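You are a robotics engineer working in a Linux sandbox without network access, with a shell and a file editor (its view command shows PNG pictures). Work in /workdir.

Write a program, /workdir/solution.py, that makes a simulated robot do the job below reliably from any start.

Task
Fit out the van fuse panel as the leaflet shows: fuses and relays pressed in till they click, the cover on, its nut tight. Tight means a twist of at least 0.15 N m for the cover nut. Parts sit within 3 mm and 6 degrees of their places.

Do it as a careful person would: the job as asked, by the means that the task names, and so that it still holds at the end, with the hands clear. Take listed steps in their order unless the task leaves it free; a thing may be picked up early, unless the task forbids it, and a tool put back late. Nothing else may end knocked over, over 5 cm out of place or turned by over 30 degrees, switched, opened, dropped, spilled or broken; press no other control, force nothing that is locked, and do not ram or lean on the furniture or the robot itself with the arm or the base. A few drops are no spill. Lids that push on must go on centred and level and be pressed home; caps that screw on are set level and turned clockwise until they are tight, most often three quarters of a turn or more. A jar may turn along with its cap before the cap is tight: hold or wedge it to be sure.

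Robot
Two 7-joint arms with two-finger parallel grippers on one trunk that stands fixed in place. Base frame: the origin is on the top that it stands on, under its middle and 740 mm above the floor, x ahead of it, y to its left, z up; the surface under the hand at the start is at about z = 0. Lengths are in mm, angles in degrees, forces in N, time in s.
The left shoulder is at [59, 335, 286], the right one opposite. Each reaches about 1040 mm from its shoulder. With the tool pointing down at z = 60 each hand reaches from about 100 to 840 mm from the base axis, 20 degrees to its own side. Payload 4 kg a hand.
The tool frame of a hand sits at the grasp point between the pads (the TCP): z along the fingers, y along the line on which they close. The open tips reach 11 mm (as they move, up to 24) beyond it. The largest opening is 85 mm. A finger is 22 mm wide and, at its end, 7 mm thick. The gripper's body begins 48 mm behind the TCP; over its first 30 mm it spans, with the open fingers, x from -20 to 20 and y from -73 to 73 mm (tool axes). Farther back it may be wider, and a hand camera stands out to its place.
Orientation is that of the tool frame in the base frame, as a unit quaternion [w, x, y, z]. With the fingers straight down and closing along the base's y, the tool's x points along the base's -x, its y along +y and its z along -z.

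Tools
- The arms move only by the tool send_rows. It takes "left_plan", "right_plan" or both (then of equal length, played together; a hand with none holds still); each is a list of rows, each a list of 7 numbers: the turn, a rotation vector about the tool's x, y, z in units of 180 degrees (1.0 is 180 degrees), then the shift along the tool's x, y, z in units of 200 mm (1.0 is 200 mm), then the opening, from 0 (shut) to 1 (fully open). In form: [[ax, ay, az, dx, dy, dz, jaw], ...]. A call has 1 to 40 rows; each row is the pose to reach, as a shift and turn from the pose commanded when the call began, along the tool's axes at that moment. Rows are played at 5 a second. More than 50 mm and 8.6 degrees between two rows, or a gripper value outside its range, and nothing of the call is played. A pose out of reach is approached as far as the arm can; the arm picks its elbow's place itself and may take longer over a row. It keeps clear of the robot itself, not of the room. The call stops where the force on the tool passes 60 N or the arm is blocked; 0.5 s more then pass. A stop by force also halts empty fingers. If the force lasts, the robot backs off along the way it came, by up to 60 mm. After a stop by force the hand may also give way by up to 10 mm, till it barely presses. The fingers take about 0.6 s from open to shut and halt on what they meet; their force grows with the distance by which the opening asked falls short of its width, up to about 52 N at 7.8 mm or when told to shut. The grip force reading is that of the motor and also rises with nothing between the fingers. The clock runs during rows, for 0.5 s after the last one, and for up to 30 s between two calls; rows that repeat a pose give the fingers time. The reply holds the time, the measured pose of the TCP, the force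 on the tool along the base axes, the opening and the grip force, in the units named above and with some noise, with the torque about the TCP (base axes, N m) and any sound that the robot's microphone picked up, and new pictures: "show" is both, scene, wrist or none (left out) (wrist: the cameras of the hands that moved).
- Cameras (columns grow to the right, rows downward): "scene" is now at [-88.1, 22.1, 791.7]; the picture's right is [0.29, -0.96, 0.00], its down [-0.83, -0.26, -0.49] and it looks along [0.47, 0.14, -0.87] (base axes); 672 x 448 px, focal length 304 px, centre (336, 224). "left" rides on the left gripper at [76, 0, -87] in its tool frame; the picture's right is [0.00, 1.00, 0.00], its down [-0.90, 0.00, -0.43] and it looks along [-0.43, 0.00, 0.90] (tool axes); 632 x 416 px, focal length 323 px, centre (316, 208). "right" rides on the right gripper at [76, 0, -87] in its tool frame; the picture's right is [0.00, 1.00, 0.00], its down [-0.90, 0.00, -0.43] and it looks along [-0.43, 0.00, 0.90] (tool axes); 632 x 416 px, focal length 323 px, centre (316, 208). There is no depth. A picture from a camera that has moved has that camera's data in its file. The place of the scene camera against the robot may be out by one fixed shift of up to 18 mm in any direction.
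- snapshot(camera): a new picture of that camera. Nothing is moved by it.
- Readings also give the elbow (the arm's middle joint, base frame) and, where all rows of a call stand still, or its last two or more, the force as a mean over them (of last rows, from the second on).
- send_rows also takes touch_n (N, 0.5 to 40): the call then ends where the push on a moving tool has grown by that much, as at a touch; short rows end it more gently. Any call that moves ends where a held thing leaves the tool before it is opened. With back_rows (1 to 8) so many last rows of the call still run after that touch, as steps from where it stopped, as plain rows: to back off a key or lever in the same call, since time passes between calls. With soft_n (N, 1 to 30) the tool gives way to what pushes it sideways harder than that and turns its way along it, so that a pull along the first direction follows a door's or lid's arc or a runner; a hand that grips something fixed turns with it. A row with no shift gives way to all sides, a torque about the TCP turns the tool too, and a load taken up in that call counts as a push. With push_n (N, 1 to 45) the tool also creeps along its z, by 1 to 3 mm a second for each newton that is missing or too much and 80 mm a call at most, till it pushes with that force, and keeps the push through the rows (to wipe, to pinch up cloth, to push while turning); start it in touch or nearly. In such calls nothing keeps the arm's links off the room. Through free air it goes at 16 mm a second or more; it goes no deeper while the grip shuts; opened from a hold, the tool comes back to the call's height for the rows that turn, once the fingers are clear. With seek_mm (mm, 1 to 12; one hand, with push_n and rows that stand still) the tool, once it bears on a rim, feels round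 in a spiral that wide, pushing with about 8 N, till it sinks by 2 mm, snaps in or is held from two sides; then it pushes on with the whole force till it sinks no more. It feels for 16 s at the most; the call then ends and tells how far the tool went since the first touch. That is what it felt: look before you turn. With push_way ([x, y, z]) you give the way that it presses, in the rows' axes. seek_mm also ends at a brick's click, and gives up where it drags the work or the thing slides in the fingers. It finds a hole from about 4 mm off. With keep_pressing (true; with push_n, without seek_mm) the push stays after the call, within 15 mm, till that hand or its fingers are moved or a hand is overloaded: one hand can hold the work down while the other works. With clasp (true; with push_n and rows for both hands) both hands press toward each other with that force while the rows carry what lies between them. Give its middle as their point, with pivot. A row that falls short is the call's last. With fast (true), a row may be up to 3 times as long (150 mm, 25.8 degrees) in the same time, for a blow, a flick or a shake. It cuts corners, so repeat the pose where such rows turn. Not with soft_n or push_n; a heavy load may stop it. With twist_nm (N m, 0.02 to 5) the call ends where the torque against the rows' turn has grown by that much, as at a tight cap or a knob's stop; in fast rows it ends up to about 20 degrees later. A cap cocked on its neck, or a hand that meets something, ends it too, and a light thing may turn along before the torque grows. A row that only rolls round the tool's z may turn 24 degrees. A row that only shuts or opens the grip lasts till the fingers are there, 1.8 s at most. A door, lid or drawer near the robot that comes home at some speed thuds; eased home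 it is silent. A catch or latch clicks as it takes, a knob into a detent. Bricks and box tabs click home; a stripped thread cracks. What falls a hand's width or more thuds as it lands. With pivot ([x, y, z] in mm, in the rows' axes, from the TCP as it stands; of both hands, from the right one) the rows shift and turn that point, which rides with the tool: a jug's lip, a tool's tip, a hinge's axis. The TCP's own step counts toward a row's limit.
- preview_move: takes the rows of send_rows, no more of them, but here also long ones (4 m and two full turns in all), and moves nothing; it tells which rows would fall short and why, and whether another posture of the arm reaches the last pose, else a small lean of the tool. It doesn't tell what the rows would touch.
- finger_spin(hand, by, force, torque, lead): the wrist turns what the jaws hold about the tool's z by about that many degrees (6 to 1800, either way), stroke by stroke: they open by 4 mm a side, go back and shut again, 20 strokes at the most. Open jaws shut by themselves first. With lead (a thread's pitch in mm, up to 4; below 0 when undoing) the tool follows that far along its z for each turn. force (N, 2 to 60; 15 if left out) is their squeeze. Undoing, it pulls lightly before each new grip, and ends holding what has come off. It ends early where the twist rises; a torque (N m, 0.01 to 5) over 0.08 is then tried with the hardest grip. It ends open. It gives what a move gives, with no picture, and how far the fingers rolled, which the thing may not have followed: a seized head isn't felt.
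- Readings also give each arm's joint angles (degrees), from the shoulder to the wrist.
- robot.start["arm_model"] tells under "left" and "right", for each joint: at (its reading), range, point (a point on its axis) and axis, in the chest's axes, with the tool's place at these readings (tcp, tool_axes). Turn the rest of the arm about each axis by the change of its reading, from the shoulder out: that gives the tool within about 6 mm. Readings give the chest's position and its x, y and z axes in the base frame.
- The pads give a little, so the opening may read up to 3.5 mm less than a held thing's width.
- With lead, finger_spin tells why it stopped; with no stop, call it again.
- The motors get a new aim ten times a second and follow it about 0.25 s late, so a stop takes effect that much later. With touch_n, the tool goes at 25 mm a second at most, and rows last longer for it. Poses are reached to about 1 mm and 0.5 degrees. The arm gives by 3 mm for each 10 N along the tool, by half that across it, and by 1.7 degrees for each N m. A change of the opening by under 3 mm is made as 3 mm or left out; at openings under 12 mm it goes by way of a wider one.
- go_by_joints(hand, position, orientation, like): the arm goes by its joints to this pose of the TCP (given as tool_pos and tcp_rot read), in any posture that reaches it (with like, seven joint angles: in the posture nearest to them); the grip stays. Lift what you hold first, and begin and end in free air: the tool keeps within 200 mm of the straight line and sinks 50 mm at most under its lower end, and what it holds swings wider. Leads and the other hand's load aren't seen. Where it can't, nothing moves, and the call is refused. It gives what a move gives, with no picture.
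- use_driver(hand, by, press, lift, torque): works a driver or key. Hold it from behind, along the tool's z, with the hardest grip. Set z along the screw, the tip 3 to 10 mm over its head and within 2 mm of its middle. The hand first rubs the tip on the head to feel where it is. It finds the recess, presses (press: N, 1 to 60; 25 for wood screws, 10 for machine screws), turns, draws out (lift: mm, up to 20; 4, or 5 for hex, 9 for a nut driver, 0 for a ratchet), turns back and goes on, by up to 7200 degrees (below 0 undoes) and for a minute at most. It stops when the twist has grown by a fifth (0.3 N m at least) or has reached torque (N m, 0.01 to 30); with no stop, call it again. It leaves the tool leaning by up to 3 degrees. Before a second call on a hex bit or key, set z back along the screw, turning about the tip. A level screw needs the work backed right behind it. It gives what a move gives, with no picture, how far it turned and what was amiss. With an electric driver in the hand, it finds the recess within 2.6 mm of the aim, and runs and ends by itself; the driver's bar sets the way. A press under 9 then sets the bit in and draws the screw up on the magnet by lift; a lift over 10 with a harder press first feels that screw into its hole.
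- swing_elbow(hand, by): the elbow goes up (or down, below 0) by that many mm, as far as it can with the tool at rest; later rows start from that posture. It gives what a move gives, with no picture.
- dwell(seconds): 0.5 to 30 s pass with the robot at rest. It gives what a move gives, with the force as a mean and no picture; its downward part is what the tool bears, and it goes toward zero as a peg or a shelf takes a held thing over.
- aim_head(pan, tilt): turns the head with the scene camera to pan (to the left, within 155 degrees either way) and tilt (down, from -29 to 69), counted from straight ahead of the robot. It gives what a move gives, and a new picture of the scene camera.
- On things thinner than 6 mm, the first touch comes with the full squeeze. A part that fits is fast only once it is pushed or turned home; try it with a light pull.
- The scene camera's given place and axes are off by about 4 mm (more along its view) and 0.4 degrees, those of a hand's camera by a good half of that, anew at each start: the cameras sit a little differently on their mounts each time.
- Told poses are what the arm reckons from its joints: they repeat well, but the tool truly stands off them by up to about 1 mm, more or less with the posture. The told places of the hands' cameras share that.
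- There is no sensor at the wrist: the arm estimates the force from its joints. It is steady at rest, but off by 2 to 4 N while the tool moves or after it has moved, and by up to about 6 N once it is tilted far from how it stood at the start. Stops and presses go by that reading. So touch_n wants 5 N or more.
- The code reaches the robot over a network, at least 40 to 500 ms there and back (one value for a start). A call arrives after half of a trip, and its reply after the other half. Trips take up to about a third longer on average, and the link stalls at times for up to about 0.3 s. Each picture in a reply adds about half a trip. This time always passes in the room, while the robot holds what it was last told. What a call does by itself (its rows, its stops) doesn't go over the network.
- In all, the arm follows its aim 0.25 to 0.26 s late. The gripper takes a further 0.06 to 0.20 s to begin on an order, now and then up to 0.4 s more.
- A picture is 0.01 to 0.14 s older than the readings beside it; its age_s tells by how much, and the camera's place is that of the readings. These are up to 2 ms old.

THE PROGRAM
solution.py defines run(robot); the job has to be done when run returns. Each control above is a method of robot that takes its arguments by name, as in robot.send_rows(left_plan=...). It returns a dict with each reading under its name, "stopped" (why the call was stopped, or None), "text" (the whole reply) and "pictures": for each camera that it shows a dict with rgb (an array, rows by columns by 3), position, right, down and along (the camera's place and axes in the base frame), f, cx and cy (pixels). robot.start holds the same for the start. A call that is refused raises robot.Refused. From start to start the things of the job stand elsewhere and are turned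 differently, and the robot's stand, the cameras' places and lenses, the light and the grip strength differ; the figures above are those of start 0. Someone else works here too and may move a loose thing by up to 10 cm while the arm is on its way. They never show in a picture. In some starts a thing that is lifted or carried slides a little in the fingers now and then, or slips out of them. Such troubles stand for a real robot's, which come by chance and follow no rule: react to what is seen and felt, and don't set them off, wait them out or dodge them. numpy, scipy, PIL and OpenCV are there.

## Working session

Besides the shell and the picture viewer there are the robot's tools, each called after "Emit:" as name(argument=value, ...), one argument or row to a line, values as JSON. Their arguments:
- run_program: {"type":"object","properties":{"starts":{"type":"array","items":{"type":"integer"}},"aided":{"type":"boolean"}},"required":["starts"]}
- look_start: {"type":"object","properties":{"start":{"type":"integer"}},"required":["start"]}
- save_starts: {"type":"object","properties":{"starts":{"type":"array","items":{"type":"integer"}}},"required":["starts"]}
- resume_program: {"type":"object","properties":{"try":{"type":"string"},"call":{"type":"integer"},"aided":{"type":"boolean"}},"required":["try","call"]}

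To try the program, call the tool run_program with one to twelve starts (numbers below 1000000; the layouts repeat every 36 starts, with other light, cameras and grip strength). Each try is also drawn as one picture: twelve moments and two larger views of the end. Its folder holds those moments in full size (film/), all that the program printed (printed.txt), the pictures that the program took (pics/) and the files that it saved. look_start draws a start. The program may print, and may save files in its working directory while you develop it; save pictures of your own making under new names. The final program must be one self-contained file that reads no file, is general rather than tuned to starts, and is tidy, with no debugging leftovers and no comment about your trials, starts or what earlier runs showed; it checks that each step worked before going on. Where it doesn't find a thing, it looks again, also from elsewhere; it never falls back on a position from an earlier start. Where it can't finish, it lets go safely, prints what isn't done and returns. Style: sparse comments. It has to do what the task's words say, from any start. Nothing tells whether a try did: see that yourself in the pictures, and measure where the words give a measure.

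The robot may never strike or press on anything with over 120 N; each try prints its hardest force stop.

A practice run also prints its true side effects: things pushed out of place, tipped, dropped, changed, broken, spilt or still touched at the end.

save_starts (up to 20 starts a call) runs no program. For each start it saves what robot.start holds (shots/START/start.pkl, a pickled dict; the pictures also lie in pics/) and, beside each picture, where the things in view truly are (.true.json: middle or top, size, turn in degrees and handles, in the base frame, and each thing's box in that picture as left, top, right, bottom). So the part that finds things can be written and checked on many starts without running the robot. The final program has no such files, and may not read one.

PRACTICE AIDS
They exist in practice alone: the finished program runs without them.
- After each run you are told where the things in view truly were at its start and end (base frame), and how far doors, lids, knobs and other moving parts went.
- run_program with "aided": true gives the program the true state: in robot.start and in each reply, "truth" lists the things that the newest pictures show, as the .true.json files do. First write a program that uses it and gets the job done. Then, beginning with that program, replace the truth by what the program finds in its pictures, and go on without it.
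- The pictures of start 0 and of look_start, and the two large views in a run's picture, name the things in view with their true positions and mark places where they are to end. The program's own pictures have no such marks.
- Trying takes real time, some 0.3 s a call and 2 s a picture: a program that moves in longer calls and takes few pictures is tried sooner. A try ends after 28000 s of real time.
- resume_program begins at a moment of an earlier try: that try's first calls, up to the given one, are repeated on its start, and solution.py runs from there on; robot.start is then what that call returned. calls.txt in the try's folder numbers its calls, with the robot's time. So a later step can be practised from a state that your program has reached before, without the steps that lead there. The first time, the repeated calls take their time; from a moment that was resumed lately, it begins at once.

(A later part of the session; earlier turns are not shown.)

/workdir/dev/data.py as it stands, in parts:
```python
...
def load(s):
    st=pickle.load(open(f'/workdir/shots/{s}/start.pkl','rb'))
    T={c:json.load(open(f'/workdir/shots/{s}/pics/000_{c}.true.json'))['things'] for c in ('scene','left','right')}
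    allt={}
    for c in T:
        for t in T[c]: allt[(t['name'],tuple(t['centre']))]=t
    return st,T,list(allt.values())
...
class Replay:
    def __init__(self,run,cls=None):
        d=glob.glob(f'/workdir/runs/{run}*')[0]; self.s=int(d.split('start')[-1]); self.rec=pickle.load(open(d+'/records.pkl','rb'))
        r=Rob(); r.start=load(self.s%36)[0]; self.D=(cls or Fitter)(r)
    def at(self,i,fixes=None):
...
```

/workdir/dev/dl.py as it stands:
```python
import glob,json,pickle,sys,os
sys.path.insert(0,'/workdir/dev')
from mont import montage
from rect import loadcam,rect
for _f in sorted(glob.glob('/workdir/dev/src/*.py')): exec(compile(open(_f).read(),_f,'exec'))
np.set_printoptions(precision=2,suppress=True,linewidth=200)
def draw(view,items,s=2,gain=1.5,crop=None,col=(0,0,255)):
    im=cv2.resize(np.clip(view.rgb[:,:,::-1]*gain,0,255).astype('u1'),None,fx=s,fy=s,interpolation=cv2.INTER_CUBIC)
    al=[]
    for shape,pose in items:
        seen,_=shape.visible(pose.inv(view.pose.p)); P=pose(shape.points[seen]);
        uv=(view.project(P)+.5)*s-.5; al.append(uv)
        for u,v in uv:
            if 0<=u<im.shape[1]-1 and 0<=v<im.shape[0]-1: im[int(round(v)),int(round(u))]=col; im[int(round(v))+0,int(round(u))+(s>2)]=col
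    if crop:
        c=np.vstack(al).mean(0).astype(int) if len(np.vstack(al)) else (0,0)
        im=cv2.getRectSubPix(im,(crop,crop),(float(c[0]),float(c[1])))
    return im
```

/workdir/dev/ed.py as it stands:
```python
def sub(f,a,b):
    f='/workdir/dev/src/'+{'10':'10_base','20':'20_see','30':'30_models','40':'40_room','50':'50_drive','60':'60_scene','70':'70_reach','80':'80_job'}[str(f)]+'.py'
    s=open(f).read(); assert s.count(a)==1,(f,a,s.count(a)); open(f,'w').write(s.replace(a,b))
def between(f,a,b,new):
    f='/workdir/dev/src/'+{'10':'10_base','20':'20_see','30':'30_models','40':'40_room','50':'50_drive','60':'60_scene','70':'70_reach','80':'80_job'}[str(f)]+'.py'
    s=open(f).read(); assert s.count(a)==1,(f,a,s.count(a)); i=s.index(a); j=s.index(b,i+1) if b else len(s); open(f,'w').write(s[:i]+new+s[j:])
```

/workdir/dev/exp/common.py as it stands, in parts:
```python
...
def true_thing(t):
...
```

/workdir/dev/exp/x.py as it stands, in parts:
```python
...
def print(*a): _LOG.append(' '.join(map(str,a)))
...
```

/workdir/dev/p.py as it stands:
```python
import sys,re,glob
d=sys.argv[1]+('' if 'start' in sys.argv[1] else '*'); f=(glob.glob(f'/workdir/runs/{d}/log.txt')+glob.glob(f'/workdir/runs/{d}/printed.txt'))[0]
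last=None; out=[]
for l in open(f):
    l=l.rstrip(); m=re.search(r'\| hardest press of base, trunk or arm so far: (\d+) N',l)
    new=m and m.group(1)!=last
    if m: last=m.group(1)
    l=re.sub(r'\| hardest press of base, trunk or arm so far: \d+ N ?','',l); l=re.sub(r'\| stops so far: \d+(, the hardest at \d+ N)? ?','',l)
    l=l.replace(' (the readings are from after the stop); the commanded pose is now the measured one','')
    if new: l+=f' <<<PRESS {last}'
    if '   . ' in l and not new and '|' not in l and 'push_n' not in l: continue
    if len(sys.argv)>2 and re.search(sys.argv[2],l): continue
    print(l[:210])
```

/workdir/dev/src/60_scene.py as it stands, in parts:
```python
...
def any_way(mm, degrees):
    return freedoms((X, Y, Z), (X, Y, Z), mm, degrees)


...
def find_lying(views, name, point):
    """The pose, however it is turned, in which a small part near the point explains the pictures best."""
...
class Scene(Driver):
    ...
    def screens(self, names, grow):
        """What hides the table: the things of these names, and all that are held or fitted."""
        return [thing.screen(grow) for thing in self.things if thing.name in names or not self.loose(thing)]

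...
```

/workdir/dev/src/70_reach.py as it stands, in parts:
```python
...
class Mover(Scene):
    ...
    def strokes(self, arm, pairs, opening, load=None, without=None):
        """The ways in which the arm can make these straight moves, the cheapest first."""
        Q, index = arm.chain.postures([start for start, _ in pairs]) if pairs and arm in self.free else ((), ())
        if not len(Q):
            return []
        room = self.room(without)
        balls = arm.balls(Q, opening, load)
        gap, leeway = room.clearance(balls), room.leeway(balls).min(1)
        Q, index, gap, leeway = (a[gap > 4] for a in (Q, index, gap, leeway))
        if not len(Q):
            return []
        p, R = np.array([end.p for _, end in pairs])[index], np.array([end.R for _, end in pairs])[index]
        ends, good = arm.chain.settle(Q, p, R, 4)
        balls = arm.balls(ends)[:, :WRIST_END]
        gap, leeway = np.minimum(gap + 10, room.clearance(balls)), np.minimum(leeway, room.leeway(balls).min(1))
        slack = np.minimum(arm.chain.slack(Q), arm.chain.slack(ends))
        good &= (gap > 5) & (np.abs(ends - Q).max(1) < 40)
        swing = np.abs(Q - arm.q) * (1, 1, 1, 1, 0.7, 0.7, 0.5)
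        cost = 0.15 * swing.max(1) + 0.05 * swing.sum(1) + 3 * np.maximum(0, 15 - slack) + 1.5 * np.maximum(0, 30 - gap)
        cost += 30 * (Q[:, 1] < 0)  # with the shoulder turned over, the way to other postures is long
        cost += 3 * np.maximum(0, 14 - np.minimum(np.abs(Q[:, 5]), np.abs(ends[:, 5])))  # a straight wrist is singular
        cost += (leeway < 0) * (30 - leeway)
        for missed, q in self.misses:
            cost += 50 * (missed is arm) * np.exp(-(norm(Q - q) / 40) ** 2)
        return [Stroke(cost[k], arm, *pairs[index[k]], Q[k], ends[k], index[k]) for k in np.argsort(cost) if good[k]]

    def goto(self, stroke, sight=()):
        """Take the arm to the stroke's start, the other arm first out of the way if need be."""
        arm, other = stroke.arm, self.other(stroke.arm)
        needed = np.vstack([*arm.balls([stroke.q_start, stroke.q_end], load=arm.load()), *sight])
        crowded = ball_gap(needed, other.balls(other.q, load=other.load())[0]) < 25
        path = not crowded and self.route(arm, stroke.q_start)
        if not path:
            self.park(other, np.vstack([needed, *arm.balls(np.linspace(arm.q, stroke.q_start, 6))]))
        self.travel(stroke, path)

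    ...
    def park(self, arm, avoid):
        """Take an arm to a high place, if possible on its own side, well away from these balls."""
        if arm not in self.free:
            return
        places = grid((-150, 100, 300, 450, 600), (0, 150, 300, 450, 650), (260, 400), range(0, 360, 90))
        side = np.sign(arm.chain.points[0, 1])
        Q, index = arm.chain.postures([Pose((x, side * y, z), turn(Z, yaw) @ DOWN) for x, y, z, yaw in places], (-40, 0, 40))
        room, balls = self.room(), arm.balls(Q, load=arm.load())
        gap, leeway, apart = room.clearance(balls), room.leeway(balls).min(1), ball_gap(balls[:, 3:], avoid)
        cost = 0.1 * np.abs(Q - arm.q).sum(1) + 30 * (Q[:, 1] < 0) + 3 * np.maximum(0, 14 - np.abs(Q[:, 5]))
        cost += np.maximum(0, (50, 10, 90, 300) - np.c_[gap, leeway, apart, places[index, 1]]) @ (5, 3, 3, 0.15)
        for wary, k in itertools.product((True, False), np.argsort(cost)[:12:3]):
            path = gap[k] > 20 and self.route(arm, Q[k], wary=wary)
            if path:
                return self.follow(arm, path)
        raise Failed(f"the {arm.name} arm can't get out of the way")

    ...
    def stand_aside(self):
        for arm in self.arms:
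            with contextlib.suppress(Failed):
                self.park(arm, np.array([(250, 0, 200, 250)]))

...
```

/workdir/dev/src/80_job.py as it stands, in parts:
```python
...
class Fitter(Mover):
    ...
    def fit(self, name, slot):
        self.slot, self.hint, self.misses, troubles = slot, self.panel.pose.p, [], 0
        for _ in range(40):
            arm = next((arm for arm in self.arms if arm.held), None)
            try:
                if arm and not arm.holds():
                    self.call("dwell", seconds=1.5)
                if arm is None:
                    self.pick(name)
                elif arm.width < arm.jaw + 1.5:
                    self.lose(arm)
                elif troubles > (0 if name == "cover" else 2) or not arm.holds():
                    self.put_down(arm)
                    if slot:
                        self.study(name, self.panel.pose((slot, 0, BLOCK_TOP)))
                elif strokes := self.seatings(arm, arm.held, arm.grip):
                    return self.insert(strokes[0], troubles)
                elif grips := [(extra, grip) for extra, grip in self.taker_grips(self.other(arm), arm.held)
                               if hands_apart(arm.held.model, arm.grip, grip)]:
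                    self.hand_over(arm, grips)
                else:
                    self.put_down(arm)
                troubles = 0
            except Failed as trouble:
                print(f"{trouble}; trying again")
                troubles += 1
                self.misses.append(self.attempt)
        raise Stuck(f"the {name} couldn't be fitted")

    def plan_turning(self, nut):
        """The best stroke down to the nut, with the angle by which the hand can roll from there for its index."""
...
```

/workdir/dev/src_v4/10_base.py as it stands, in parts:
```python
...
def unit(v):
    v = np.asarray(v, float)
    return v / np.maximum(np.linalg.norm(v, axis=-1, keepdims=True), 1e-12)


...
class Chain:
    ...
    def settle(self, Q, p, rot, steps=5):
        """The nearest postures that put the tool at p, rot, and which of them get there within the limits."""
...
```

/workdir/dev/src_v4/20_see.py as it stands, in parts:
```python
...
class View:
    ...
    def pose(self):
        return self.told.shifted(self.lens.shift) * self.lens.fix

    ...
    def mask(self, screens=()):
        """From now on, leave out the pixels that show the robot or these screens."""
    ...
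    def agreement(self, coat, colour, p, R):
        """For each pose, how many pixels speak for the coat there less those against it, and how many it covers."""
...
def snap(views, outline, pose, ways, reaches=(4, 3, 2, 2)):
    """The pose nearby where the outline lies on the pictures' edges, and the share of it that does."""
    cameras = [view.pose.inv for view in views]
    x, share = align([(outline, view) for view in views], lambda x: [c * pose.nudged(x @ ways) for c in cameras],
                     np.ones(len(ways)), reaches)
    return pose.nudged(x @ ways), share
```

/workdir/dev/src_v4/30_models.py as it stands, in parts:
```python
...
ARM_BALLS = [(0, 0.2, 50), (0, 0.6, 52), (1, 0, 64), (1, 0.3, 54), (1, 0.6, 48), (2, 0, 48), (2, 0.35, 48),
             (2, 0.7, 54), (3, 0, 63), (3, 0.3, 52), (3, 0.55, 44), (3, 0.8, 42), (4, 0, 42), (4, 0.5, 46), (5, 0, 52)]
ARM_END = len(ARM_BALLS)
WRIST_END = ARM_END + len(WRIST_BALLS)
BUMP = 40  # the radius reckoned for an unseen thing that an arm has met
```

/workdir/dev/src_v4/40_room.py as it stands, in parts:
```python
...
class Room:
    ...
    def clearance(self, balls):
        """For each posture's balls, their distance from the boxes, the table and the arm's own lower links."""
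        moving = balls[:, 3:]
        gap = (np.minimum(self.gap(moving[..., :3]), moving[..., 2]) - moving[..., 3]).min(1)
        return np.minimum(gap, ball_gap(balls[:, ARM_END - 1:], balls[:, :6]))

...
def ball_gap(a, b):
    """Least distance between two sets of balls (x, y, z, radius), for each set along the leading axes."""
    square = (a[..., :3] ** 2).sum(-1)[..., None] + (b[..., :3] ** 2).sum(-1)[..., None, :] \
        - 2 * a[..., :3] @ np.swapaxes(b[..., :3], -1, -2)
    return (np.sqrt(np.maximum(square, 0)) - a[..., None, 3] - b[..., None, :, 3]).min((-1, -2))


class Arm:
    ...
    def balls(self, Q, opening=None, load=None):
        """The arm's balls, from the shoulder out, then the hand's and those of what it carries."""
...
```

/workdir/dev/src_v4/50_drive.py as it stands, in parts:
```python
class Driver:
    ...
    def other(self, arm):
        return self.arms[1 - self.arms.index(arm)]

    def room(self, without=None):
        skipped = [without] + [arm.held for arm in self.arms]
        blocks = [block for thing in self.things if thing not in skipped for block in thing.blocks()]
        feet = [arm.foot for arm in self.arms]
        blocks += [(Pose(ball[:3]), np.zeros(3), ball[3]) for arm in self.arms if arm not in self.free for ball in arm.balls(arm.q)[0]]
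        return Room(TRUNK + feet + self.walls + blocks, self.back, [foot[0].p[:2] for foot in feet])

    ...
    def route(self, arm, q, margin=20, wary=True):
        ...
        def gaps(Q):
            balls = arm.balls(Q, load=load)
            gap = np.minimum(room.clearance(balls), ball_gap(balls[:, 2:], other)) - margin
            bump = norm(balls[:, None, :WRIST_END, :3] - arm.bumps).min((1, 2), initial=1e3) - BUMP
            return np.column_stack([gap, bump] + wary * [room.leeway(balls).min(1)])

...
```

```bash
cd /workdir/dev; python3 p.py 034_start3 'panel_in|width|fix|send_rows' | cut -c1-190 | uniq -c | head -60
```

```text
      1 [0 0s] look_at [183.63 -44.3   34.  ]
      1 [0 0s] park right
      1 [3 9s] look_at [183.63 -44.3   34.  ]
      1 [5 20s] look_at [183.63 -44.3   34.  ]
      1 [7 25s] look_at [183.63 -44.3   34.  ]
      1 [7 25s] park left
      1 [14 42s] look_at [183.63 -44.3   34.  ]
      1 [14 42s] park left
      1 [18 63s] look_at [183.63 -44.3   34.  ]
      1 [21 69s] survey cpu 16.149442992 panel [194.97 -50.18  -0.23] -89.84646369396266
      1 [21 69s]        panel [194.97 -50.18  -0.23] up [-0. -0.  1.] sharp 0.39 fit 0.88 no truth
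      1 [21 69s]        leaflet [581.08 -89.71   0.  ] up [0. 0. 1.] sharp 0.37 fit 0.87 d [0.08 2.29 0.  ] yaw 0.0
      1 [21 69s]        fuse holder [158.62 297.88   0.  ] up [0. 0. 1.] sharp 0.61 fit 0.60 d [-1.38 -2.12  0.  ] yaw 0.3
      1 [21 69s]        relay holder [ 160.6  -307.28    0.  ] up [0. 0. 1.] sharp 0.74 fit 0.67 d [0.6  2.72 0.  ] yaw -0.0
      1 [21 69s]        cover [ 342.79 -213.34    0.  ] up [0. 0. 1.] sharp 0.11 fit 0.80 d [6.79 0.66 0.  ] yaw -0.7
      1 [21 69s]        red fuse [329.17  21.04   4.45] up [1. 0. 0.] sharp 0.83 fit 0.98 d [ 0.09 -0.41  0.  ] yaw -0.0
      1 [21 69s]        relay [ 227.1 -319.1   14. ] up [1. 0. 0.] sharp 0.75 fit 0.84 d [0.74 0.66 0.  ] yaw 0.0
      1 [21 69s]        green fuse [298.78 185.87   4.45] up [1. 0. 0.] sharp 0.88 fit 0.99 d [-0.52  1.1   0.  ] yaw 0.4
      1 [21 69s]        nut [225.96 182.56   7.  ] up [0. 0. 1.] sharp 0.88 fit 0.76 d [-1.04  0.56  0.  ] yaw 51.7
      1 [21 69s]        orange fuse [412.6  173.22   4.45] up [1. 0. 0.] sharp 0.72 fit 0.88 d [ 1.11 -0.29  0.  ] yaw 1.2
      1 [21 69s]        blue fuse [397.23  28.31   4.45] up [1. 0. 0.] sharp 0.72 fit 0.90 d [ 0.82 -0.26  0.  ] yaw -0.8
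      1 [21 69s]        relay [ 138.43 -402.07   14.  ] up [1. 0. 0.] sharp 0.46 fit 0.60 d [-87.93 -82.31   0.  ] yaw 73.3
      1 [21 69s]        yellow fuse [ 64.09 -61.99   4.45] up [1. 0. 0.] sharp 0.41 fit 0.60 d [ 1.43 -0.66  0.  ] yaw 4.3
      1 [21 69s]        nut [-142.96 -624.45    7.  ] up [0. 0. 1.] sharp 0.33 fit 0.60 d [-369.96 -806.45    0.  ] yaw -25.5
      1 [21 69s]        yellow fuse [  94.12 -831.25    4.45] up [1. 0. 0.] sharp 0.09 fit 0.60 d [  31.46 -769.92    0.  ] yaw -116.7
      1 [21 69s]        yellow fuse [-142.01   96.77    4.45] up [1. 0. 0.] sharp 0.08 fit 0.60 d [-204.67  158.1     0.  ] yaw -179.8
      1 [21 69s] === FIT yellow fuse -72
      1 [21 69s] park right
      1 [29 113s] grasp yellow fuse left cost 51 tilt 30 open 48 sharp 1.64 fit 0.95 up [1. 0. 0.] [ 62.17 -61.75   4.45] d [-0.48 -0.42  0.  ] yaw 0.2
      1 the yellow fuse wasn't where the fingers went; trying again
      1 [32 118s] park right
      1 the right arm can't get out of the way; trying again
      1 [32 118s] park right
      1 the right arm can't get out of the way; trying again
      1 [32 118s] park right
      1 the right arm can't get out of the way; trying again
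      1 [32 118s] park right
      1 the right arm can't get out of the way; trying again
      1 [32 118s] park right
      1 the right arm can't get out of the way; trying again
      1 [32 118s] park right
      1 [37 160s] REFUSED go_by_joints was refused: it found no way there; nothing moved {'position': array([  71.2, -109. ,   96.1]), 'like': array([ 65.8,  63.2, -50.7,  70.5,  33.4,  93.7, 151.5]
      1 go_by_joints was refused: it found no way there; nothing moved; trying again
      1 [37 160s] park right
      1 [42 174s] REFUSED go_by_joints was refused: it found no way there; nothing moved {'position': array([  71.2, -109. ,   96.1]), 'like': array([ 65.7,  63.2, -50.7,  70.5,  33.4,  93.7, -28.5]
      1 [43 175s] REFUSED go_by_joints was refused: it found no way there; nothing moved {'position': array([  71.2, -109. ,   96.1]), 'like': array([ 65.7,  63.2, -50.7,  70.5,  33.4,  93.7, -28.5]
      1 [43 175s] REFUSED go_by_joints was refused: it found no way there; nothing moved {'position': array([  61.8, -110.1,   99.2]), 'like': array([ 67. ,  62.3, -49.8,  70.7,  32.4,  93. , -22.3]
      1 go_by_joints was refused: it found no way there; nothing moved; trying again
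      1 [43 175s] park right
      1 the right arm can't get out of the way; trying again
      1 [43 175s] park right
      1 the right arm can't get out of the way; trying again
      1 [43 175s] park right
      1 the right arm can't get out of the way; trying again
      1 [43 175s] park right
      1 the right arm can't get out of the way; trying again
      1 [43 175s] park right
      1 the right arm can't get out of the way; trying again
      1 [43 175s] park right
      1 the right arm can't get out of the way; trying again
```

```bash
cd /workdir/dev; for s in 5 31; do python3 p.py 034_start$s 'park|panel_in|width|look_at|fix|send_rows|finger_spin|hand_over|insert (l|r)|done|gauge|LOSE|something fell;|studied False|\]        [a-z ]+\[[^]]*\] up \[[^]]*\] sharp [0-9.]+ fit [0-9.]+ (d|no)' | awk '/FIT/{f=1} f' | cut -c1-150; done
```

```text
[33 78s] === FIT yellow fuse -72
[35 92s] grasp yellow fuse left cost 24 tilt 0 open 43 sharp 1.60 fit 0.95 up [1. 0. 0.] [572.12 197.07   4.45] d [-1.02  0.43  0.  ] yaw 1.5
[52 144s] DROP insert_swing yellow fuse [372.32  52.12 120.13] panel frame [-73.06   3.45 120.31]
[60 159s] grasp yellow fuse right cost 29 tilt 0 open 43 sharp 1.60 fit 0.99 up [1. 0. 0.] [441.78 -55.15   4.45] d [ 1.37 -0.72  0.  ] yaw -0.4
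[87 220s] === FIT green fuse -48
[90 227s] grasp green fuse right cost 44 tilt 15 open 43 sharp 1.58 fit 0.99 up [1. 0. 0.] [754.52 -39.15   4.45] d [-0.44 -1.11  0.  ] yaw 0.4
the green fuse lies awry in the hand; trying again
[96 244s] PUT_DOWN right
[104 265s] grasp green fuse right cost 26 tilt 0 open 48 sharp 1.57 fit 0.90 up [1. 0. 0.] [ 532.95 -120.45    4.45] d [ 1.75 -0.61  0.  ] yaw -0.7
[120 307s] DROP insert_swing green fuse [331.97  79.87 122.3 ] panel frame [-32.86 -24.49 122.49]
[128 320s] grasp green fuse left cost 48 tilt 30 open 48 sharp 1.51 fit 0.86 up [1. 0. 0.] [425.26 294.4    4.45] d [-0.94 -0.18  0.  ] yaw 0.1
[151 383s] === FIT yellow fuse -24
[154 393s] grasp yellow fuse left cost 36 tilt 15 open 48 sharp 1.57 fit 0.95 up [1. 0. 0.] [834.04 156.58   4.45] d [-0.75  0.28  0.  ] yaw -0.6
[172 437s] DROP insert_swing yellow fuse [323.86  50.39 120.58] panel frame [-24.6    4.94 120.78]
[181 458s] grasp yellow fuse right cost 26 tilt 0 open 48 sharp 1.61 fit 0.94 up [1. 0. 0.] [357.42 182.     4.45] d [12.98 -6.08  0.  ] yaw -179.5
[206 516s] === FIT orange fuse 24
[208 520s] grasp orange fuse left cost 24 tilt 0 open 48 sharp 1.60 fit 0.91 up [1. 0. 0.] [396.91 283.58   4.45] d [-1.13  0.54  0.  ] yaw -0.7
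[213 535s] DROP swing orange fuse [527.51  59.63 122.96] panel frame [-228.29   -3.3   123.06]
[223 557s] STUDY orange fuse [514.75 124.01   4.45]
[230 570s]        orange fuse [514.71 126.07   4.45] up [ 1. -0.  0.] sharp 1.69 fit 0.75 studied True d [ 0.36 -0.04  0.  ] yaw -1.4
[233 579s] grasp orange fuse right cost 48 tilt 0 open 43 sharp 1.69 fit 0.75 up [ 1. -0.  0.] [514.71 126.07   4.45] d [ 0.36 -0.04  0.  ] yaw -1.4
[260 645s] === FIT red fuse 48
[264 653s] grasp red fuse right cost 27 tilt 0 open 48 sharp 1.61 fit 0.88 up [1. 0. 0.] [251.72 201.13   4.45] d [ 1.04 -0.32  0.  ] yaw 0.1
[279 690s] DROP hover red fuse [251.45  54.65 120.47] panel frame [ 47.79   0.33 120.71]
[285 699s] STUDY red fuse [251.2  55.    0. ]
[296 728s]        red fuse [234.26  54.61  40.82] up [-1.    0.   -0.03] sharp 1.75 fit 0.81 studied True d [-1.49  4.33 36.37] yaw -50.1
[299 736s] grasp red fuse right cost 37 tilt 0 open 43 sharp 1.75 fit 0.81 up [-1.  0. -0.] [234.26  54.61  40.82] d [-1.49  4.33 36.37] yaw -50.1
[315 775s] REFUSED go_by_joints was refused: it found no way there; nothing moved {'position': array([251.3,  55. , 146.6]), 'like': array([ 15.9,  25
[326 803s] === FIT blue fuse 72
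[328 806s] grasp blue fuse right cost 24 tilt 0 open 48 sharp 1.60 fit 0.89 up [1. 0. 0.] [540.   -31.8    4.45] d [-1.03  0.02  0.  ] yaw 0.2
[345 860s] DROP hover blue fuse [226.9   55.2  120.47] panel frame [ 72.34  -0.35 120.72]
[360 896s] grasp blue fuse right cost 29 tilt 0 open 48 sharp 1.60 fit 0.93 up [1. 0. 0.] [211.86 218.61   4.45] d [ -0.58 -10.72   0.  ] yaw -180.0
[387 961s] === FIT relay -112
[389 967s] grasp relay left cost 34 tilt 0 open 42 sharp 1.58 fit 0.87 up [1. 0. 0.] [  76.91 -120.3    14.  ] d [0.34 0.17 0.  ] yaw 0.4
[406 1020s] DROP hover relay [411.27  55.8  122.64] panel frame [-112.04   -0.04  122.8 ]
[412 1029s] STUDY relay [411.27  55.8    0.  ]
[420 1050s] STUDY relay [367.97  27.26  20.  ]
[427 1069s]        relay [411.84  56.7   50.48] up [-0.03  0.02  1.  ] sharp 1.87 fit 0.57 studied True d [ 0.84  0.7  -1.02] yaw 1.7
[429 1078s] grasp relay left cost 2 tilt 1 open 42 sharp 1.87 fit 0.57 up [-0.  0.  1.] [411.84  56.7   50.48] d [ 0.84  0.7  -1.02] yaw 1.7
[444 1116s] === FIT relay 112
no way for the right arm; trying again
[466 1177s] grasp relay right cost 69 tilt 30 open 50 sharp 1.59 fit 0.96 up [1. 0. 0.] [  2.91 231.26  14.  ] d [0.34 1.73 0.  ] yaw 1.0
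[502 1262s] REFUSED go_by_joints was refused: it found no way there; nothing moved {'position': array([295. , -52.6, 114.3]), 'like': array([  3.4,  4
[503 1267s] REFUSED go_by_joints was refused: it found no way there; nothing moved {'position': array([295. , -52.6, 114.3]), 'like': array([  3.4,  4
[506 1275s] DROP hover relay [187.65  55.15 122.44] panel frame [111.59  -0.49 122.71]
[512 1283s] STUDY relay [187.75  54.85   0.  ]
[519 1303s]        relay [187.74  54.03  52.45] up [-0.1   0.03  0.99] sharp 1.87 fit 0.62 studied True d [ 0.74 -0.97 -0.05] yaw 0.9
[521 1311s] grasp relay right cost 2 tilt 2 open 42 sharp 1.87 fit 0.62 up [-0.1  0.   1. ] [187.74  54.03  52.45] d [ 0.74 -0.97 -0.05] yaw 0.9
[537 1351s] === FIT cover 0
[539 1355s] grasp cover right cost 11 tilt 15 open 70 sharp 0.75 fit 0.83 up [0. 0. 1.] [ 299.84 -142.31    0.  ] d [ 0.84 -1.31  0.  ] yaw 0.8
[555 1392s] === FIT nut 0
[557 1396s] grasp nut right cost 1 tilt 0 open 39 sharp 1.62 fit 0.76 up [0. 0. 1.] [612.59 -76.54   7.  ] d [-0.41 -1.54  0.  ] yaw -69.2
[562 1410s] DROP insert_swing nut [499.52   6.94 122.6 ] panel frame [-200.04   49.25  122.72]
[570 1425s] grasp nut right cost 2 tilt 0 open 39 sharp 1.63 fit 0.82 up [0. 0. 1.] [569.19   8.36   7.  ] d [ 1.19 -1.64  0.  ] yaw 1.6
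[583 1456s] tighten
The panel is fitted out.
[30 69s] === FIT yellow fuse -72
[32 84s] grasp yellow fuse right cost 31 tilt 0 open 43 sharp 1.60 fit 0.95 up [1. 0. 0.] [292.22 -39.34   4.45] d [-0.    1.01  0.  ] yaw -0.2
[48 128s] DROP insert_swing yellow fuse [ 262.39 -187.67  174.33] panel frame [-62.13  17.22 176.05]
[58 149s] STUDY yellow fuse [ 323.56 -137.31    4.45]
[64 168s]        yellow fuse [ 323.03 -138.      9.46] up [-0.95 -0.01 -0.33] sharp 1.73 fit 0.85 studied True d [0.53 0.17 5.01] yaw -0.6
[66 172s] grasp yellow fuse right cost 70 tilt 19 open 48 sharp 1.73 fit 0.85 up [-0.9 -0.  -0.3] [ 323.03 -138.      9.46] d [0.53 0.17 5.01] yaw -0.
the yellow fuse wasn't where the fingers went; trying again
[73 191s] STUDY yellow fuse [ 323.16 -134.8     4.45]
[81 212s]        yellow fuse [ 321.19 -135.01    6.75] up [ 0.94  0.04 -0.35] sharp 1.72 fit 0.69 studied True d [-1.31  0.17  2.3 ] yaw 0.0
[83 218s] grasp yellow fuse right cost 74 tilt 15 open 43 sharp 1.72 fit 0.69 up [ 0.9  0.  -0.4] [ 321.19 -135.01    6.75] d [-1.31  0.17  2.3 ] yaw 
[113 294s] === FIT green fuse -48
[120 319s] grasp green fuse right cost 47 tilt 0 open 48 sharp 1.49 fit 0.92 up [1. 0. 0.] [ 55.7  186.14   4.45] d [-0.38  1.28  0.  ] yaw -0.4
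[125 332s] DROP swing green fuse [139.13 164.5  114.01] panel frame [-413.69 -107.84  115.91]
[133 345s] grasp green fuse right cost 36 tilt 0 open 48 sharp 1.61 fit 0.96 up [1. 0. 0.] [116.05 111.59   4.45] d [0.54 1.08 0.  ] yaw -0.3
[157 405s] === FIT yellow fuse -24
[162 418s] grasp yellow fuse right cost 52 tilt 30 open 48 sharp 1.60 fit 0.93 up [1. 0. 0.] [156.23 268.5    4.45] d [0.58 0.62 0.  ] yaw -0.5
[177 462s] DROP hover yellow fuse [ 244.6  -225.93  118.67] panel frame [-23.8   -0.41 120.38]
[183 470s] STUDY yellow fuse [ 244.8  -225.73    0.  ]
[190 490s]        yellow fuse [ 244.4  -224.92   49.71] up [ 0.08 -0.01  1.  ] sharp 1.83 fit 0.61 studied True d [-0.6   0.08 -1.64] yaw 3.8
[193 498s] grasp yellow fuse left cost 12 tilt 15 open 43 sharp 1.83 fit 0.61 up [ 0.1 -0.   1. ] [ 244.4  -224.92   49.71] d [-0.6   0.08 -1.64] yaw 
[207 536s] === FIT orange fuse 24
[211 548s] grasp orange fuse right cost 34 tilt 0 open 48 sharp 1.60 fit 0.98 up [1. 0. 0.] [110.58 174.93   4.45] d [-0.78  0.73  0.  ] yaw -0.1
[229 596s] DROP hover orange fuse [ 244.74 -273.94  118.47] panel frame [ 24.21  -0.03 120.17]
[235 604s] STUDY orange fuse [ 245.04 -273.84    0.  ]
[242 624s]        orange fuse [ 244.34 -262.91   46.35] up [0.53 0.01 0.85] sharp 1.81 fit 0.70 studied True d [ 0.34  2.09 -3.  ] yaw 0.7
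[244 629s] grasp orange fuse left cost 15 tilt 15 open 43 sharp 1.81 fit 0.70 up [0.5 0.  0.8] [ 244.34 -262.91   46.35] d [ 0.34  2.09 -3.  ] yaw 0.7
[263 678s] PRESS
[270 695s] === FIT red fuse 48
[277 712s] grasp red fuse right cost 32 tilt 0 open 48 sharp 1.60 fit 0.88 up [1. 0. 0.] [367.54 162.96   4.45] d [0.27 0.89 0.  ] yaw -0.6
[282 725s] DROP swing red fuse [281.48 132.2  128.96] panel frame [-382.11   34.67  130.78]
[290 739s] grasp red fuse right cost 31 tilt 0 open 48 sharp 1.61 fit 0.85 up [1. 0. 0.] [371.15 208.05   4.45] d [-0.19  0.37  0.  ] yaw 0.3
[317 805s] === FIT blue fuse 72
[324 829s] grasp blue fuse right cost 30 tilt 0 open 48 sharp 1.60 fit 0.90 up [1. 0. 0.] [286.98 122.01   4.45] d [0.14 0.55 0.  ] yaw -0.8
[341 873s] DROP hover blue fuse [ 244.54 -321.21  118.37] panel frame [ 71.48   0.01 120.05]
[347 881s] STUDY blue fuse [ 244.6  -321.67    0.  ]
[355 903s]        blue fuse [ 244.8  -321.41   49.29] up [0.02 0.01 1.  ] sharp 1.83 fit 0.71 studied True d [-0.2   0.59 -2.06] yaw 0.4
[359 917s] grasp blue fuse left cost 4 tilt 0 open 43 sharp 1.83 fit 0.71 up [0. 0. 1.] [ 244.8  -321.41   49.29] d [-0.2   0.59 -2.06] yaw 0.4
[373 950s] PRESS
[379 962s] === FIT relay -112
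[383 975s] STUDY relay [ 282.31 -452.67   14.  ]
[385 980s]        relay [ 281.88 -452.84   14.  ] up [1. 0. 0.] sharp 1.66 fit 0.93 studied True d [ 0.34 -0.57  0.  ] yaw -0.1
[387 984s] grasp relay right cost 37 tilt 15 open 50 sharp 1.66 fit 0.93 up [1. 0. 0.] [ 281.88 -452.84   14.  ] d [ 0.34 -0.57  0.  ] yaw -0.1
[403 1029s] DROP hover relay [ 245.3  -137.2   120.64] panel frame [-112.53   -0.15  122.38]
[409 1037s] STUDY relay [ 245.4 -137.3    0. ]
[417 1062s] STUDY relay [ 289.91 -112.04   20.  ]
[424 1089s] STUDY relay [ 170.17 -141.65   20.  ]
[431 1108s] SCAN
[437 1125s] STUDY relay [ 254.88 -170.15   20.  ]
[443 1146s] STUDY relay [ 287.69 -147.65   20.  ]
[453 1167s] STUDY relay [248.56 -93.44  20.  ]
[460 1185s]        relay [ 245.7  -137.07   50.8 ] up [0.01 0.04 1.  ] sharp 1.79 fit 0.65 studied True d [ 0.7   0.93 -0.7 ] yaw 2.4
[463 1197s] grasp relay left cost 1 tilt 1 open 42 sharp 1.79 fit 0.65 up [0. 0. 1.] [ 245.7  -137.07   50.8 ] d [ 0.7   0.93 -0.7 ] yaw 2.4
[480 1240s] === FIT relay 112
[484 1254s] grasp relay right cost 50 tilt 15 open 50 sharp 1.59 fit 0.97 up [1. 0. 0.] [  21.76 -571.49   14.  ] d [-0.79 -2.25  0.  ] yaw -0.5
[490 1277s] DROP swing relay [ 489.52 -320.18  102.34] panel frame [ 69.21 244.97 103.91]
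[498 1295s] grasp relay right cost 32 tilt 0 open 50 sharp 1.61 fit 0.90 up [1. 0. 0.] [ 458.58 -286.65   14.  ] d [8.12 7.56 0.  ] yaw 177.7
[526 1363s] === FIT cover 0
[528 1366s] grasp cover right cost 15 tilt 15 open 70 sharp 0.86 fit 0.92 up [0. 0. 1.] [ 376.37 -444.7     0.  ] d [ 0.37 -0.7   0.  ] yaw -0.8
the cover didn't go home; trying again
[544 1408s] PUT_DOWN right
[552 1421s] grasp cover right cost 19 tilt 15 open 70 sharp 0.91 fit 0.80 up [0. 0. 1.] [ 401.03 -120.04    0.  ] d [1.03 0.96 0.  ] yaw 0.4
[569 1458s] === FIT nut 0
[574 1470s] grasp nut left cost 36 tilt 30 open 39 sharp 1.55 fit 0.83 up [0. 0. 1.] [ 119.89 -260.95    7.  ] d [-1.11  0.05  0.  ] yaw -58.0
[579 1483s] DROP insert_swing nut [ 161.7  -237.53   99.03] panel frame [-11.79 -83.25 100.77]
[589 1507s] STUDY nut [ 161.51 -237.3     7.  ]
[604 1536s]        nut [ 161.53 -237.17    7.  ] up [ 0. -0.  1.] sharp 1.68 fit 0.63 studied True d [-0.47 -0.17  0.  ] yaw 20.2
[608 1549s] grasp nut left cost 55 tilt 0 open 39 sharp 1.68 fit 0.63 up [ 0. -0.  1.] [ 161.53 -237.17    7.  ] d [-0.47 -0.17  0.  ] yaw 20.2
[621 1578s] tighten
The panel is fitted out.
```

```bash
cd /workdir/dev; sed -n '20,45p' ../runs/034_start3/calls.txt | tr '\n' ';' | cut -c1-900; echo; python3 p.py 034_start3 'look_at|fix|park right|get out' | tail -n +18 | cut -c1-250 | head; cat > t2.py <<'EOF'
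from data import *
R=Replay('034_start3')
for i,r in enumerate(R.rec):
    print(i,r['n'],r['arm'],r['stack'][1:4],[ (a['q'].round(),a['pose'][0].round()) for a in r['arms']])
EOF
python3 t2.py | tail -6
```

```text
20 68.8 s snapshot;21 69.0 s snapshot;22 90.0 s go_by_joints;23 92.8 s go_by_joints;24 96.5 s go_by_joints;25 103.1 s go_by_joints;26 106.5 s go_by_joints;27 109.6 s go_by_joints;28 112.7 s go_by_joints;29 112.8 s snapshot;30 115.5 s send_rows;31 116.4 s send_rows;32 117.8 s send_rows;33 148.7 s go_by_joints;34 149.7 s go_by_joints;35 150.6 s go_by_joints;36 154.6 s go_by_joints;37 159.9 s go_by_joints;38 162.5 s go_by_joints;39 163.4 s go_by_joints;40 164.8 s go_by_joints;41 168.8 s go_by_joints;42 173.5 s go_by_joints;43 175.0 s go_by_joints;44 206.9 s go_by_joints;45 210.7 s go_by_joints;

[21 69s]        yellow fuse [  94.12 -831.25    4.45] up [1. 0. 0.] sharp 0.09 fit 0.60 d [  31.46 -769.92    0.  ] yaw -116.7
[21 69s]        yellow fuse [-142.01   96.77    4.45] up [1. 0. 0.] sharp 0.08 fit 0.60 d [-204.67  158.1     0.  ] yaw -179.8
[21 69s] === FIT yellow fuse -72
[29 113s] grasp yellow fuse left cost 51 tilt 30 open 48 sharp 1.64 fit 0.95 up [1. 0. 0.] [ 62.17 -61.75   4.45] d [-0.48 -0.42  0.  ] yaw 0.2
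[30 116s]    . send_rows left {} p [  71.  -101.8   83.4] F [-0.9  0.  -0.6] w 48.5 | left hand out of reach, approached as far as the arm can: row 3 (row 3: the arm would meet the other arm; short by 9.0 mm an
[31 116s]    . send_rows left {'touch_n': 10} p [  70.8 -101.7   83.3] F [-1.   0.1 -0.5] w 48.5 | left hand out of reach, approached as far as the arm can: row 1 (row 1: the arm would meet the other arm; short
the yellow fuse wasn't where the fingers went; trying again
[37 160s] REFUSED go_by_joints was refused: it found no way there; nothing moved {'position': array([  71.2, -109. ,   96.1]), 'like': array([ 65.8,  63.2, -50.7,  70.5,  33.4,  93.7, 151.5])} [array([ 66.8,  6
go_by_joints was refused: it found no way there; nothing moved; trying again
[42 174s] REFUSED go_by_joints was refused: it found no way there; nothing moved {'position': array([  71.2, -109. ,   96.1]), 'like': array([ 65.7,  63.2, -50.7,  70.5,  33.4,  93.7, -28.5])} [array([ 69.3,  6
110 594 left ['look_at', 'look_at', 'look_over'] [(array([  49.,   67.,  -75.,   79., -116.,  -81.,  117.]), array([ 148., -215.,  103.])), (array([-99.,  32., -72.,  96.,  31.,  75., -68.]), array([ 300., -650.,  260.]))]
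111 598 left ['look_at', 'look_at', 'look_over'] [(array([  38.,   68.,  -74.,   80., -127.,  -66.,   41.]), array([ 166., -234.,  106.])), (array([-99.,  32., -72.,  96.,  31.,  75., -68.]), array([ 300., -650.,  260.]))]
112 604 left ['look_at', 'look_at', 'look_over'] [(array([  64.,   53.,  -30.,   69., -154.,  -64.,  -65.]), array([ 183., -250.,  102.])), (array([-99.,  32., -72.,  96.,  31.,  75., -68.]), array([ 300., -650.,  260.]))]
113 608 left ['pick', 'fit', 'fit'] [(array([  65.,   50.,  -30.,   74., -155.,  -62.,   92.]), array([ 156., -236.,  105.])), (array([-99.,  32., -72.,  96.,  31.,  75., -68.]), array([ 300., -650.,  260.]))]
114 614 left ['gauge', 'gauge', 'gauge'] [(array([  52.,   57.,  -54.,   59., -137.,  -82.,   83.]), array([ 240., -250.,  171.])), (array([-99.,  32., -72.,  96.,  31.,  75., -68.]), array([ 300., -650.,  260.]))]
115 623 left ['tighten', 'tighten', 'secure'] [(array([  52.,   57.,  -52.,   60., -138.,  -80.,   -6.]), array([ 244., -250.,  164.])), (array([-99.,  32., -72.,  96.,  31.,  75., -68.]), array([ 300., -650.,  260.]))]
```

View /workdir/runs/034_start3/film.png

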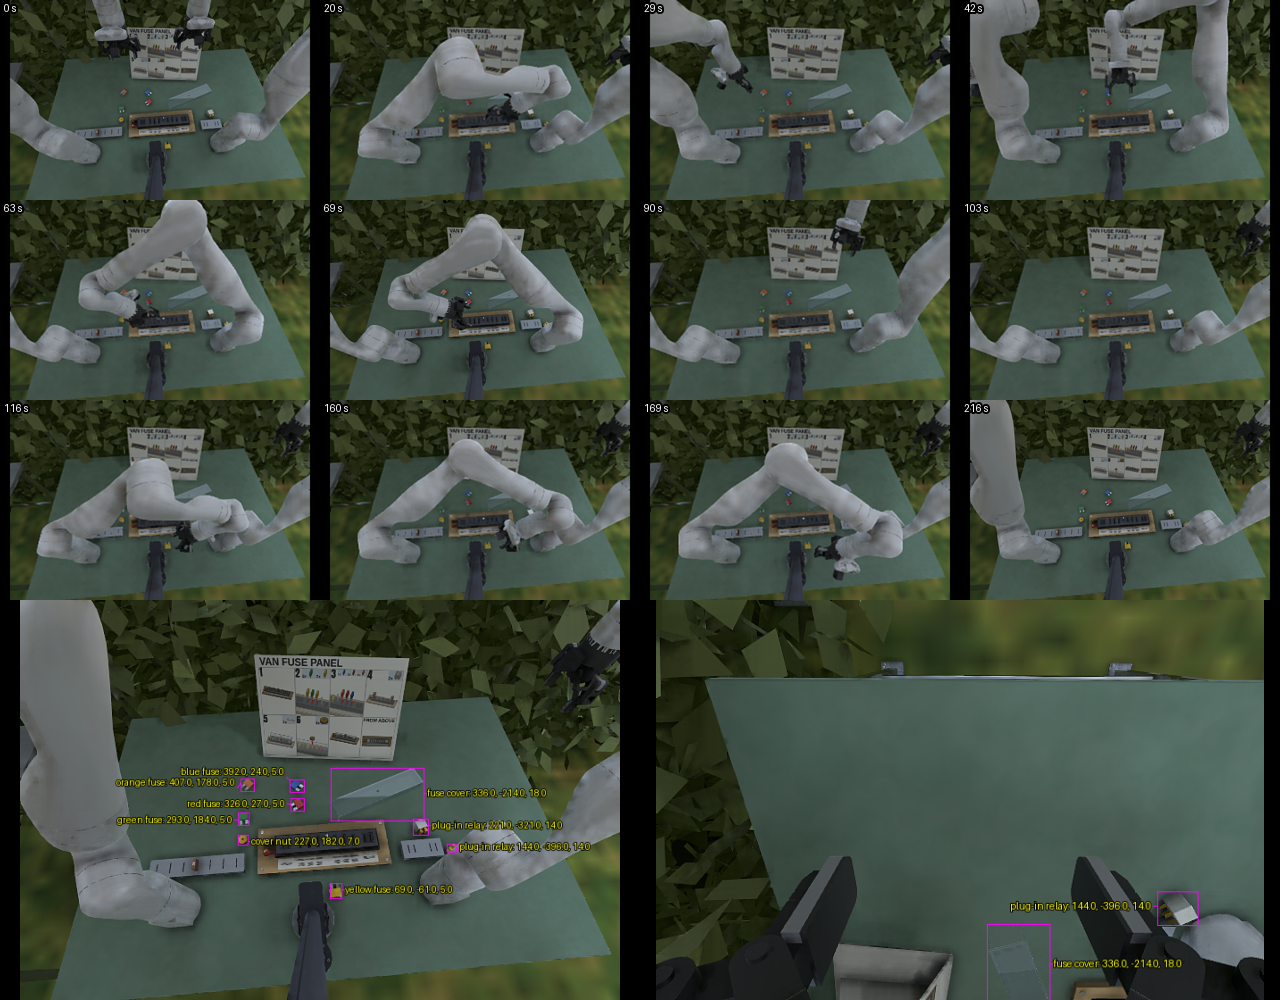

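```bash
cd /workdir/dev; sed -i "s|d=glob.glob(f'/workdir/runs/{run}\*')\[0\]|d=(glob.glob(f'/workdir/runs/{run}')+glob.glob(f'/workdir/runs/{run}*'))[0]|" data.py; grep -h 'meet the' ../runs/03*/log.txt ../runs/0[23]*/printed.txt | cut -c1-330 | head; cat > t2.py <<'EOF'
from data import *
R=Replay('034_start3')
for i,r in enumerate(R.rec):
    if r['n']>=29:
        v=R.at(i); D=R.D; L,Rr=D.arms
        for p in (L.pose.p,[71.,-101.8,83.4]):
            Q,ok=L.chain.settle([L.q],np.array(p),L.pose.R); a=L.balls(Q)[0]; b=Rr.balls(Rr.q)[0]
            G=cdist(a[:,:3],b[:,:3])-a[:,3:]-b[:,3]; k=np.unravel_index(G.argmin(),G.shape); print(r['n'],np.round(p),G.min(),k,G[:,:3].min(),G[:,3:].min())
print(b[:5])
EOF
python3 t2.py
```

```text
[30 116s]    . send_rows left {} p [  71.  -101.8   83.4] F [-0.9  0.  -0.6] w 48.5 | left hand out of reach, approached as far as the arm can: row 3 (row 3: the arm would meet the other arm; short by 9.0 mm and 0.0 degrees)
[31 116s]    . send_rows left {'touch_n': 10} p [  70.8 -101.7   83.3] F [-1.   0.1 -0.5] w 48.5 | left hand out of reach, approached as far as the arm can: row 1 (row 1: the arm would meet the other arm; short by 4.0 mm and 0.0 degrees)
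29 [  76. -109.   96.] -3.7152571912349117 (np.int64(14), np.int64(2)) -3.7152571912349117 9.035784982377194
29 [  71. -102.   83.] -9.072629174093038 (np.int64(14), np.int64(2)) -9.072629174093038 12.006708436550625
[[  58.97 -330.31  183.26   50.  ]
 [  56.99 -331.09  234.58   52.  ]
 [  55.   -331.87  285.9    64.  ]
 [  67.57 -369.88  334.75   54.  ]
 [  80.14 -407.88  383.61   48.  ]]
```

```bash
cd /workdir/dev; cat > e.py <<'EOF'
from ed import *
sub(70,'''        room = self.room(without)
        balls = arm.balls(Q, opening, load)
        gap, leeway = room.clearance(balls), room.leeway(balls).min(1)
''','''        room, shoulder = self.room(without), self.other(arm).ball_homes[:FIXED_END]
        balls = arm.balls(Q, opening, load)
        gap, leeway = np.minimum(room.clearance(balls), ball_gap(balls, shoulder)), room.leeway(balls).min(1)
''')
sub(70,'''        gap, leeway = np.minimum(gap + 10, room.clearance(balls)), np.minimum(leeway, room.leeway(balls).min(1))
''','''        gap = np.minimum.reduce([gap + 10, room.clearance(balls), ball_gap(balls, shoulder)])
        leeway = np.minimum(leeway, room.leeway(balls).min(1))
''')
sub(70,'''        crowded = ball_gap(needed, other.balls(other.q, load=other.load())[0]) < 25
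''','''        crowded = ball_gap(needed, other.balls(other.q, load=other.load())[0, FIXED_END:]) < 25
        self.attempt = arm, stroke.q_start
''')
sub(70,'ball_gap(balls[:, 3:], avoid)','ball_gap(balls[:, FIXED_END:], avoid)')
sub(50,'ball_gap(balls[:, 2:], other)) - margin','ball_gap(balls[:, FIXED_END:], other)) - margin')
sub(40,'moving = balls[:, 3:]','moving = balls[:, FIXED_END:]')
sub(30,'ARM_END = len(ARM_BALLS)\n','FIXED_END, ARM_END = 3, len(ARM_BALLS)\n')
sub(80,'''                troubles += 1
                self.misses.append(self.attempt)
''','''                troubles += 1
                self.misses.append(self.attempt)
                if troubles % 4 == 0:
                    self.stand_aside()
''')
EOF
python3 e.py; cat > t3.py <<'EOF'
from data import *
import time
ims=[]
for run in ('034_start5','034_start31'):
    R=Replay(run); idx=[i for i,r in enumerate(R.rec) if 'look_over' in r['stack'] and i>10]
    groups=[]
    for i in idx:
        if groups and groups[-1][-1]==i-1 and len(groups[-1])<3: groups[-1].append(i)
        else: groups.append([i])
    for g in groups:
        if len(g)<2: continue
        V=[R.at(i) for i in g]; D=R.D
        for v in V: v.mask(D.screens((),1))
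        point=V[0].pose.p+190*V[0].pose.R@unit((0,-0.18,1))
        T=[t for t in V[-1].truth if 'relay' in t['name'] and 'holder' not in t['name'] and 45<t['centre'][2]<60 or 'relay' in t['name'] and 38.5<t['centre'][2]<60]
        if not T: continue
        t=true_thing(T[0])
        f=find_lying(V,t.name,point)
        p,s=snap(V,t.model.outline,t.pose,any_way(1,2))
        va=np.sum([v.agreement(t.model.coat,'grey',p.p[None],p.R[None]) for v in V],0)[:,0]
        vb=np.sum([v.agreement(t.model.coat,'grey',f.pose.p[None],f.pose.R[None]) for v in V],0)[:,0]
        print(run,g,V[-1].n,'off',(point-t.pose.p).round(),'d',f.pose.p-t.pose.p,'up',f.pose.R[2],f'fit {f.fit:.2f} votes {vb}; true share {s:.2f} votes {va}')
        if len(g)==3 and len(ims)<4: ims.append(np.hstack([draw(v,[(t.model.outline,p)],s=2,crop=220) for v in V]+[draw(v,[(t.model.outline,f.pose)],s=2,crop=220,col=(255,0,0)) for v in V]))
cv2.imwrite('/workdir/view/a.png',np.vstack(ims))
EOF
export OMP_NUM_THREADS=1 OPENBLAS_NUM_THREADS=1; python3 t3.py
```

```text
034_start5 [63, 64, 65] 420 off [ -3.  -4. -16.] d [ 1.13 -1.51 -7.  ] up [0.14 0.71 0.69] fit 0.37 votes [7894.2  9999.04]; true share 0.56 votes [7414.09 9010.21]
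034_start5 [66, 67, 68] 427 off [-42. -29. -26.] d [ 0.99  0.6  -1.21] up [ 0.03 -0.01  1.  ] fit 0.57 votes [8392.45 9731.67]; true share 0.59 votes [8322.62 9620.77]
034_start5 [75, 76, 77] 519 off [ -1.   2. -17.] d [ 0.72 -0.92  0.26] up [-0.1   0.03  0.99] fit 0.61 votes [ 8910.07 10511.71]; true share 0.61 votes [ 8938.64 10245.3 ]
034_start31 [71, 72, 73] 417 off [ -0.   1. -14.] d [-2.36 -0.65  0.09] up [-0.1  -0.31  0.94] fit 0.43 votes [ 8562.87 10505.2 ]; true share 0.70 votes [8276.52 9664.8 ]
034_start31 [74, 75, 76] 424 off [ 42.  24. -40.] d [1.78 1.97 1.66] up [-0.04 -0.02  1.  ] fit 0.57 votes [7758.35 9077.15]; true share 0.53 votes [7401.16 8817.64]
034_start31 [77, 78, 79] 431 off [-74.  -3. -42.] d [-47.33   1.41 -45.24] up [0.36 0.25 0.9 ] fit 0.26 votes [7235.95 8975.44]; true share 0.81 votes [4940.09 6553.18]
034_start31 [83, 84, 85] 443 off [  8. -34. -18.] d [-1.7   1.03 -1.74] up [-0.05 -0.25  0.97] fit 0.47 votes [ 8510.27 10885.15]; true share 0.61 votes [ 8302.49 10213.83]
034_start31 [86, 87, 88] 453 off [ 43.  -7. -42.] d [-4.74 -0.25 -5.58] up [-0.24 -0.37  0.9 ] fit 0.31 votes [ 7681.49 10682.06]; true share 0.54 votes [7144.3  9407.08]
034_start31 [89, 90, 91] 460 off [  3.  45. -17.] d [-0.43  0.82 -1.  ] up [-0.01  0.15  0.99] fit 0.61 votes [7103.66 9097.4 ]; true share 0.79 votes [7039.91 8976.95]
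```

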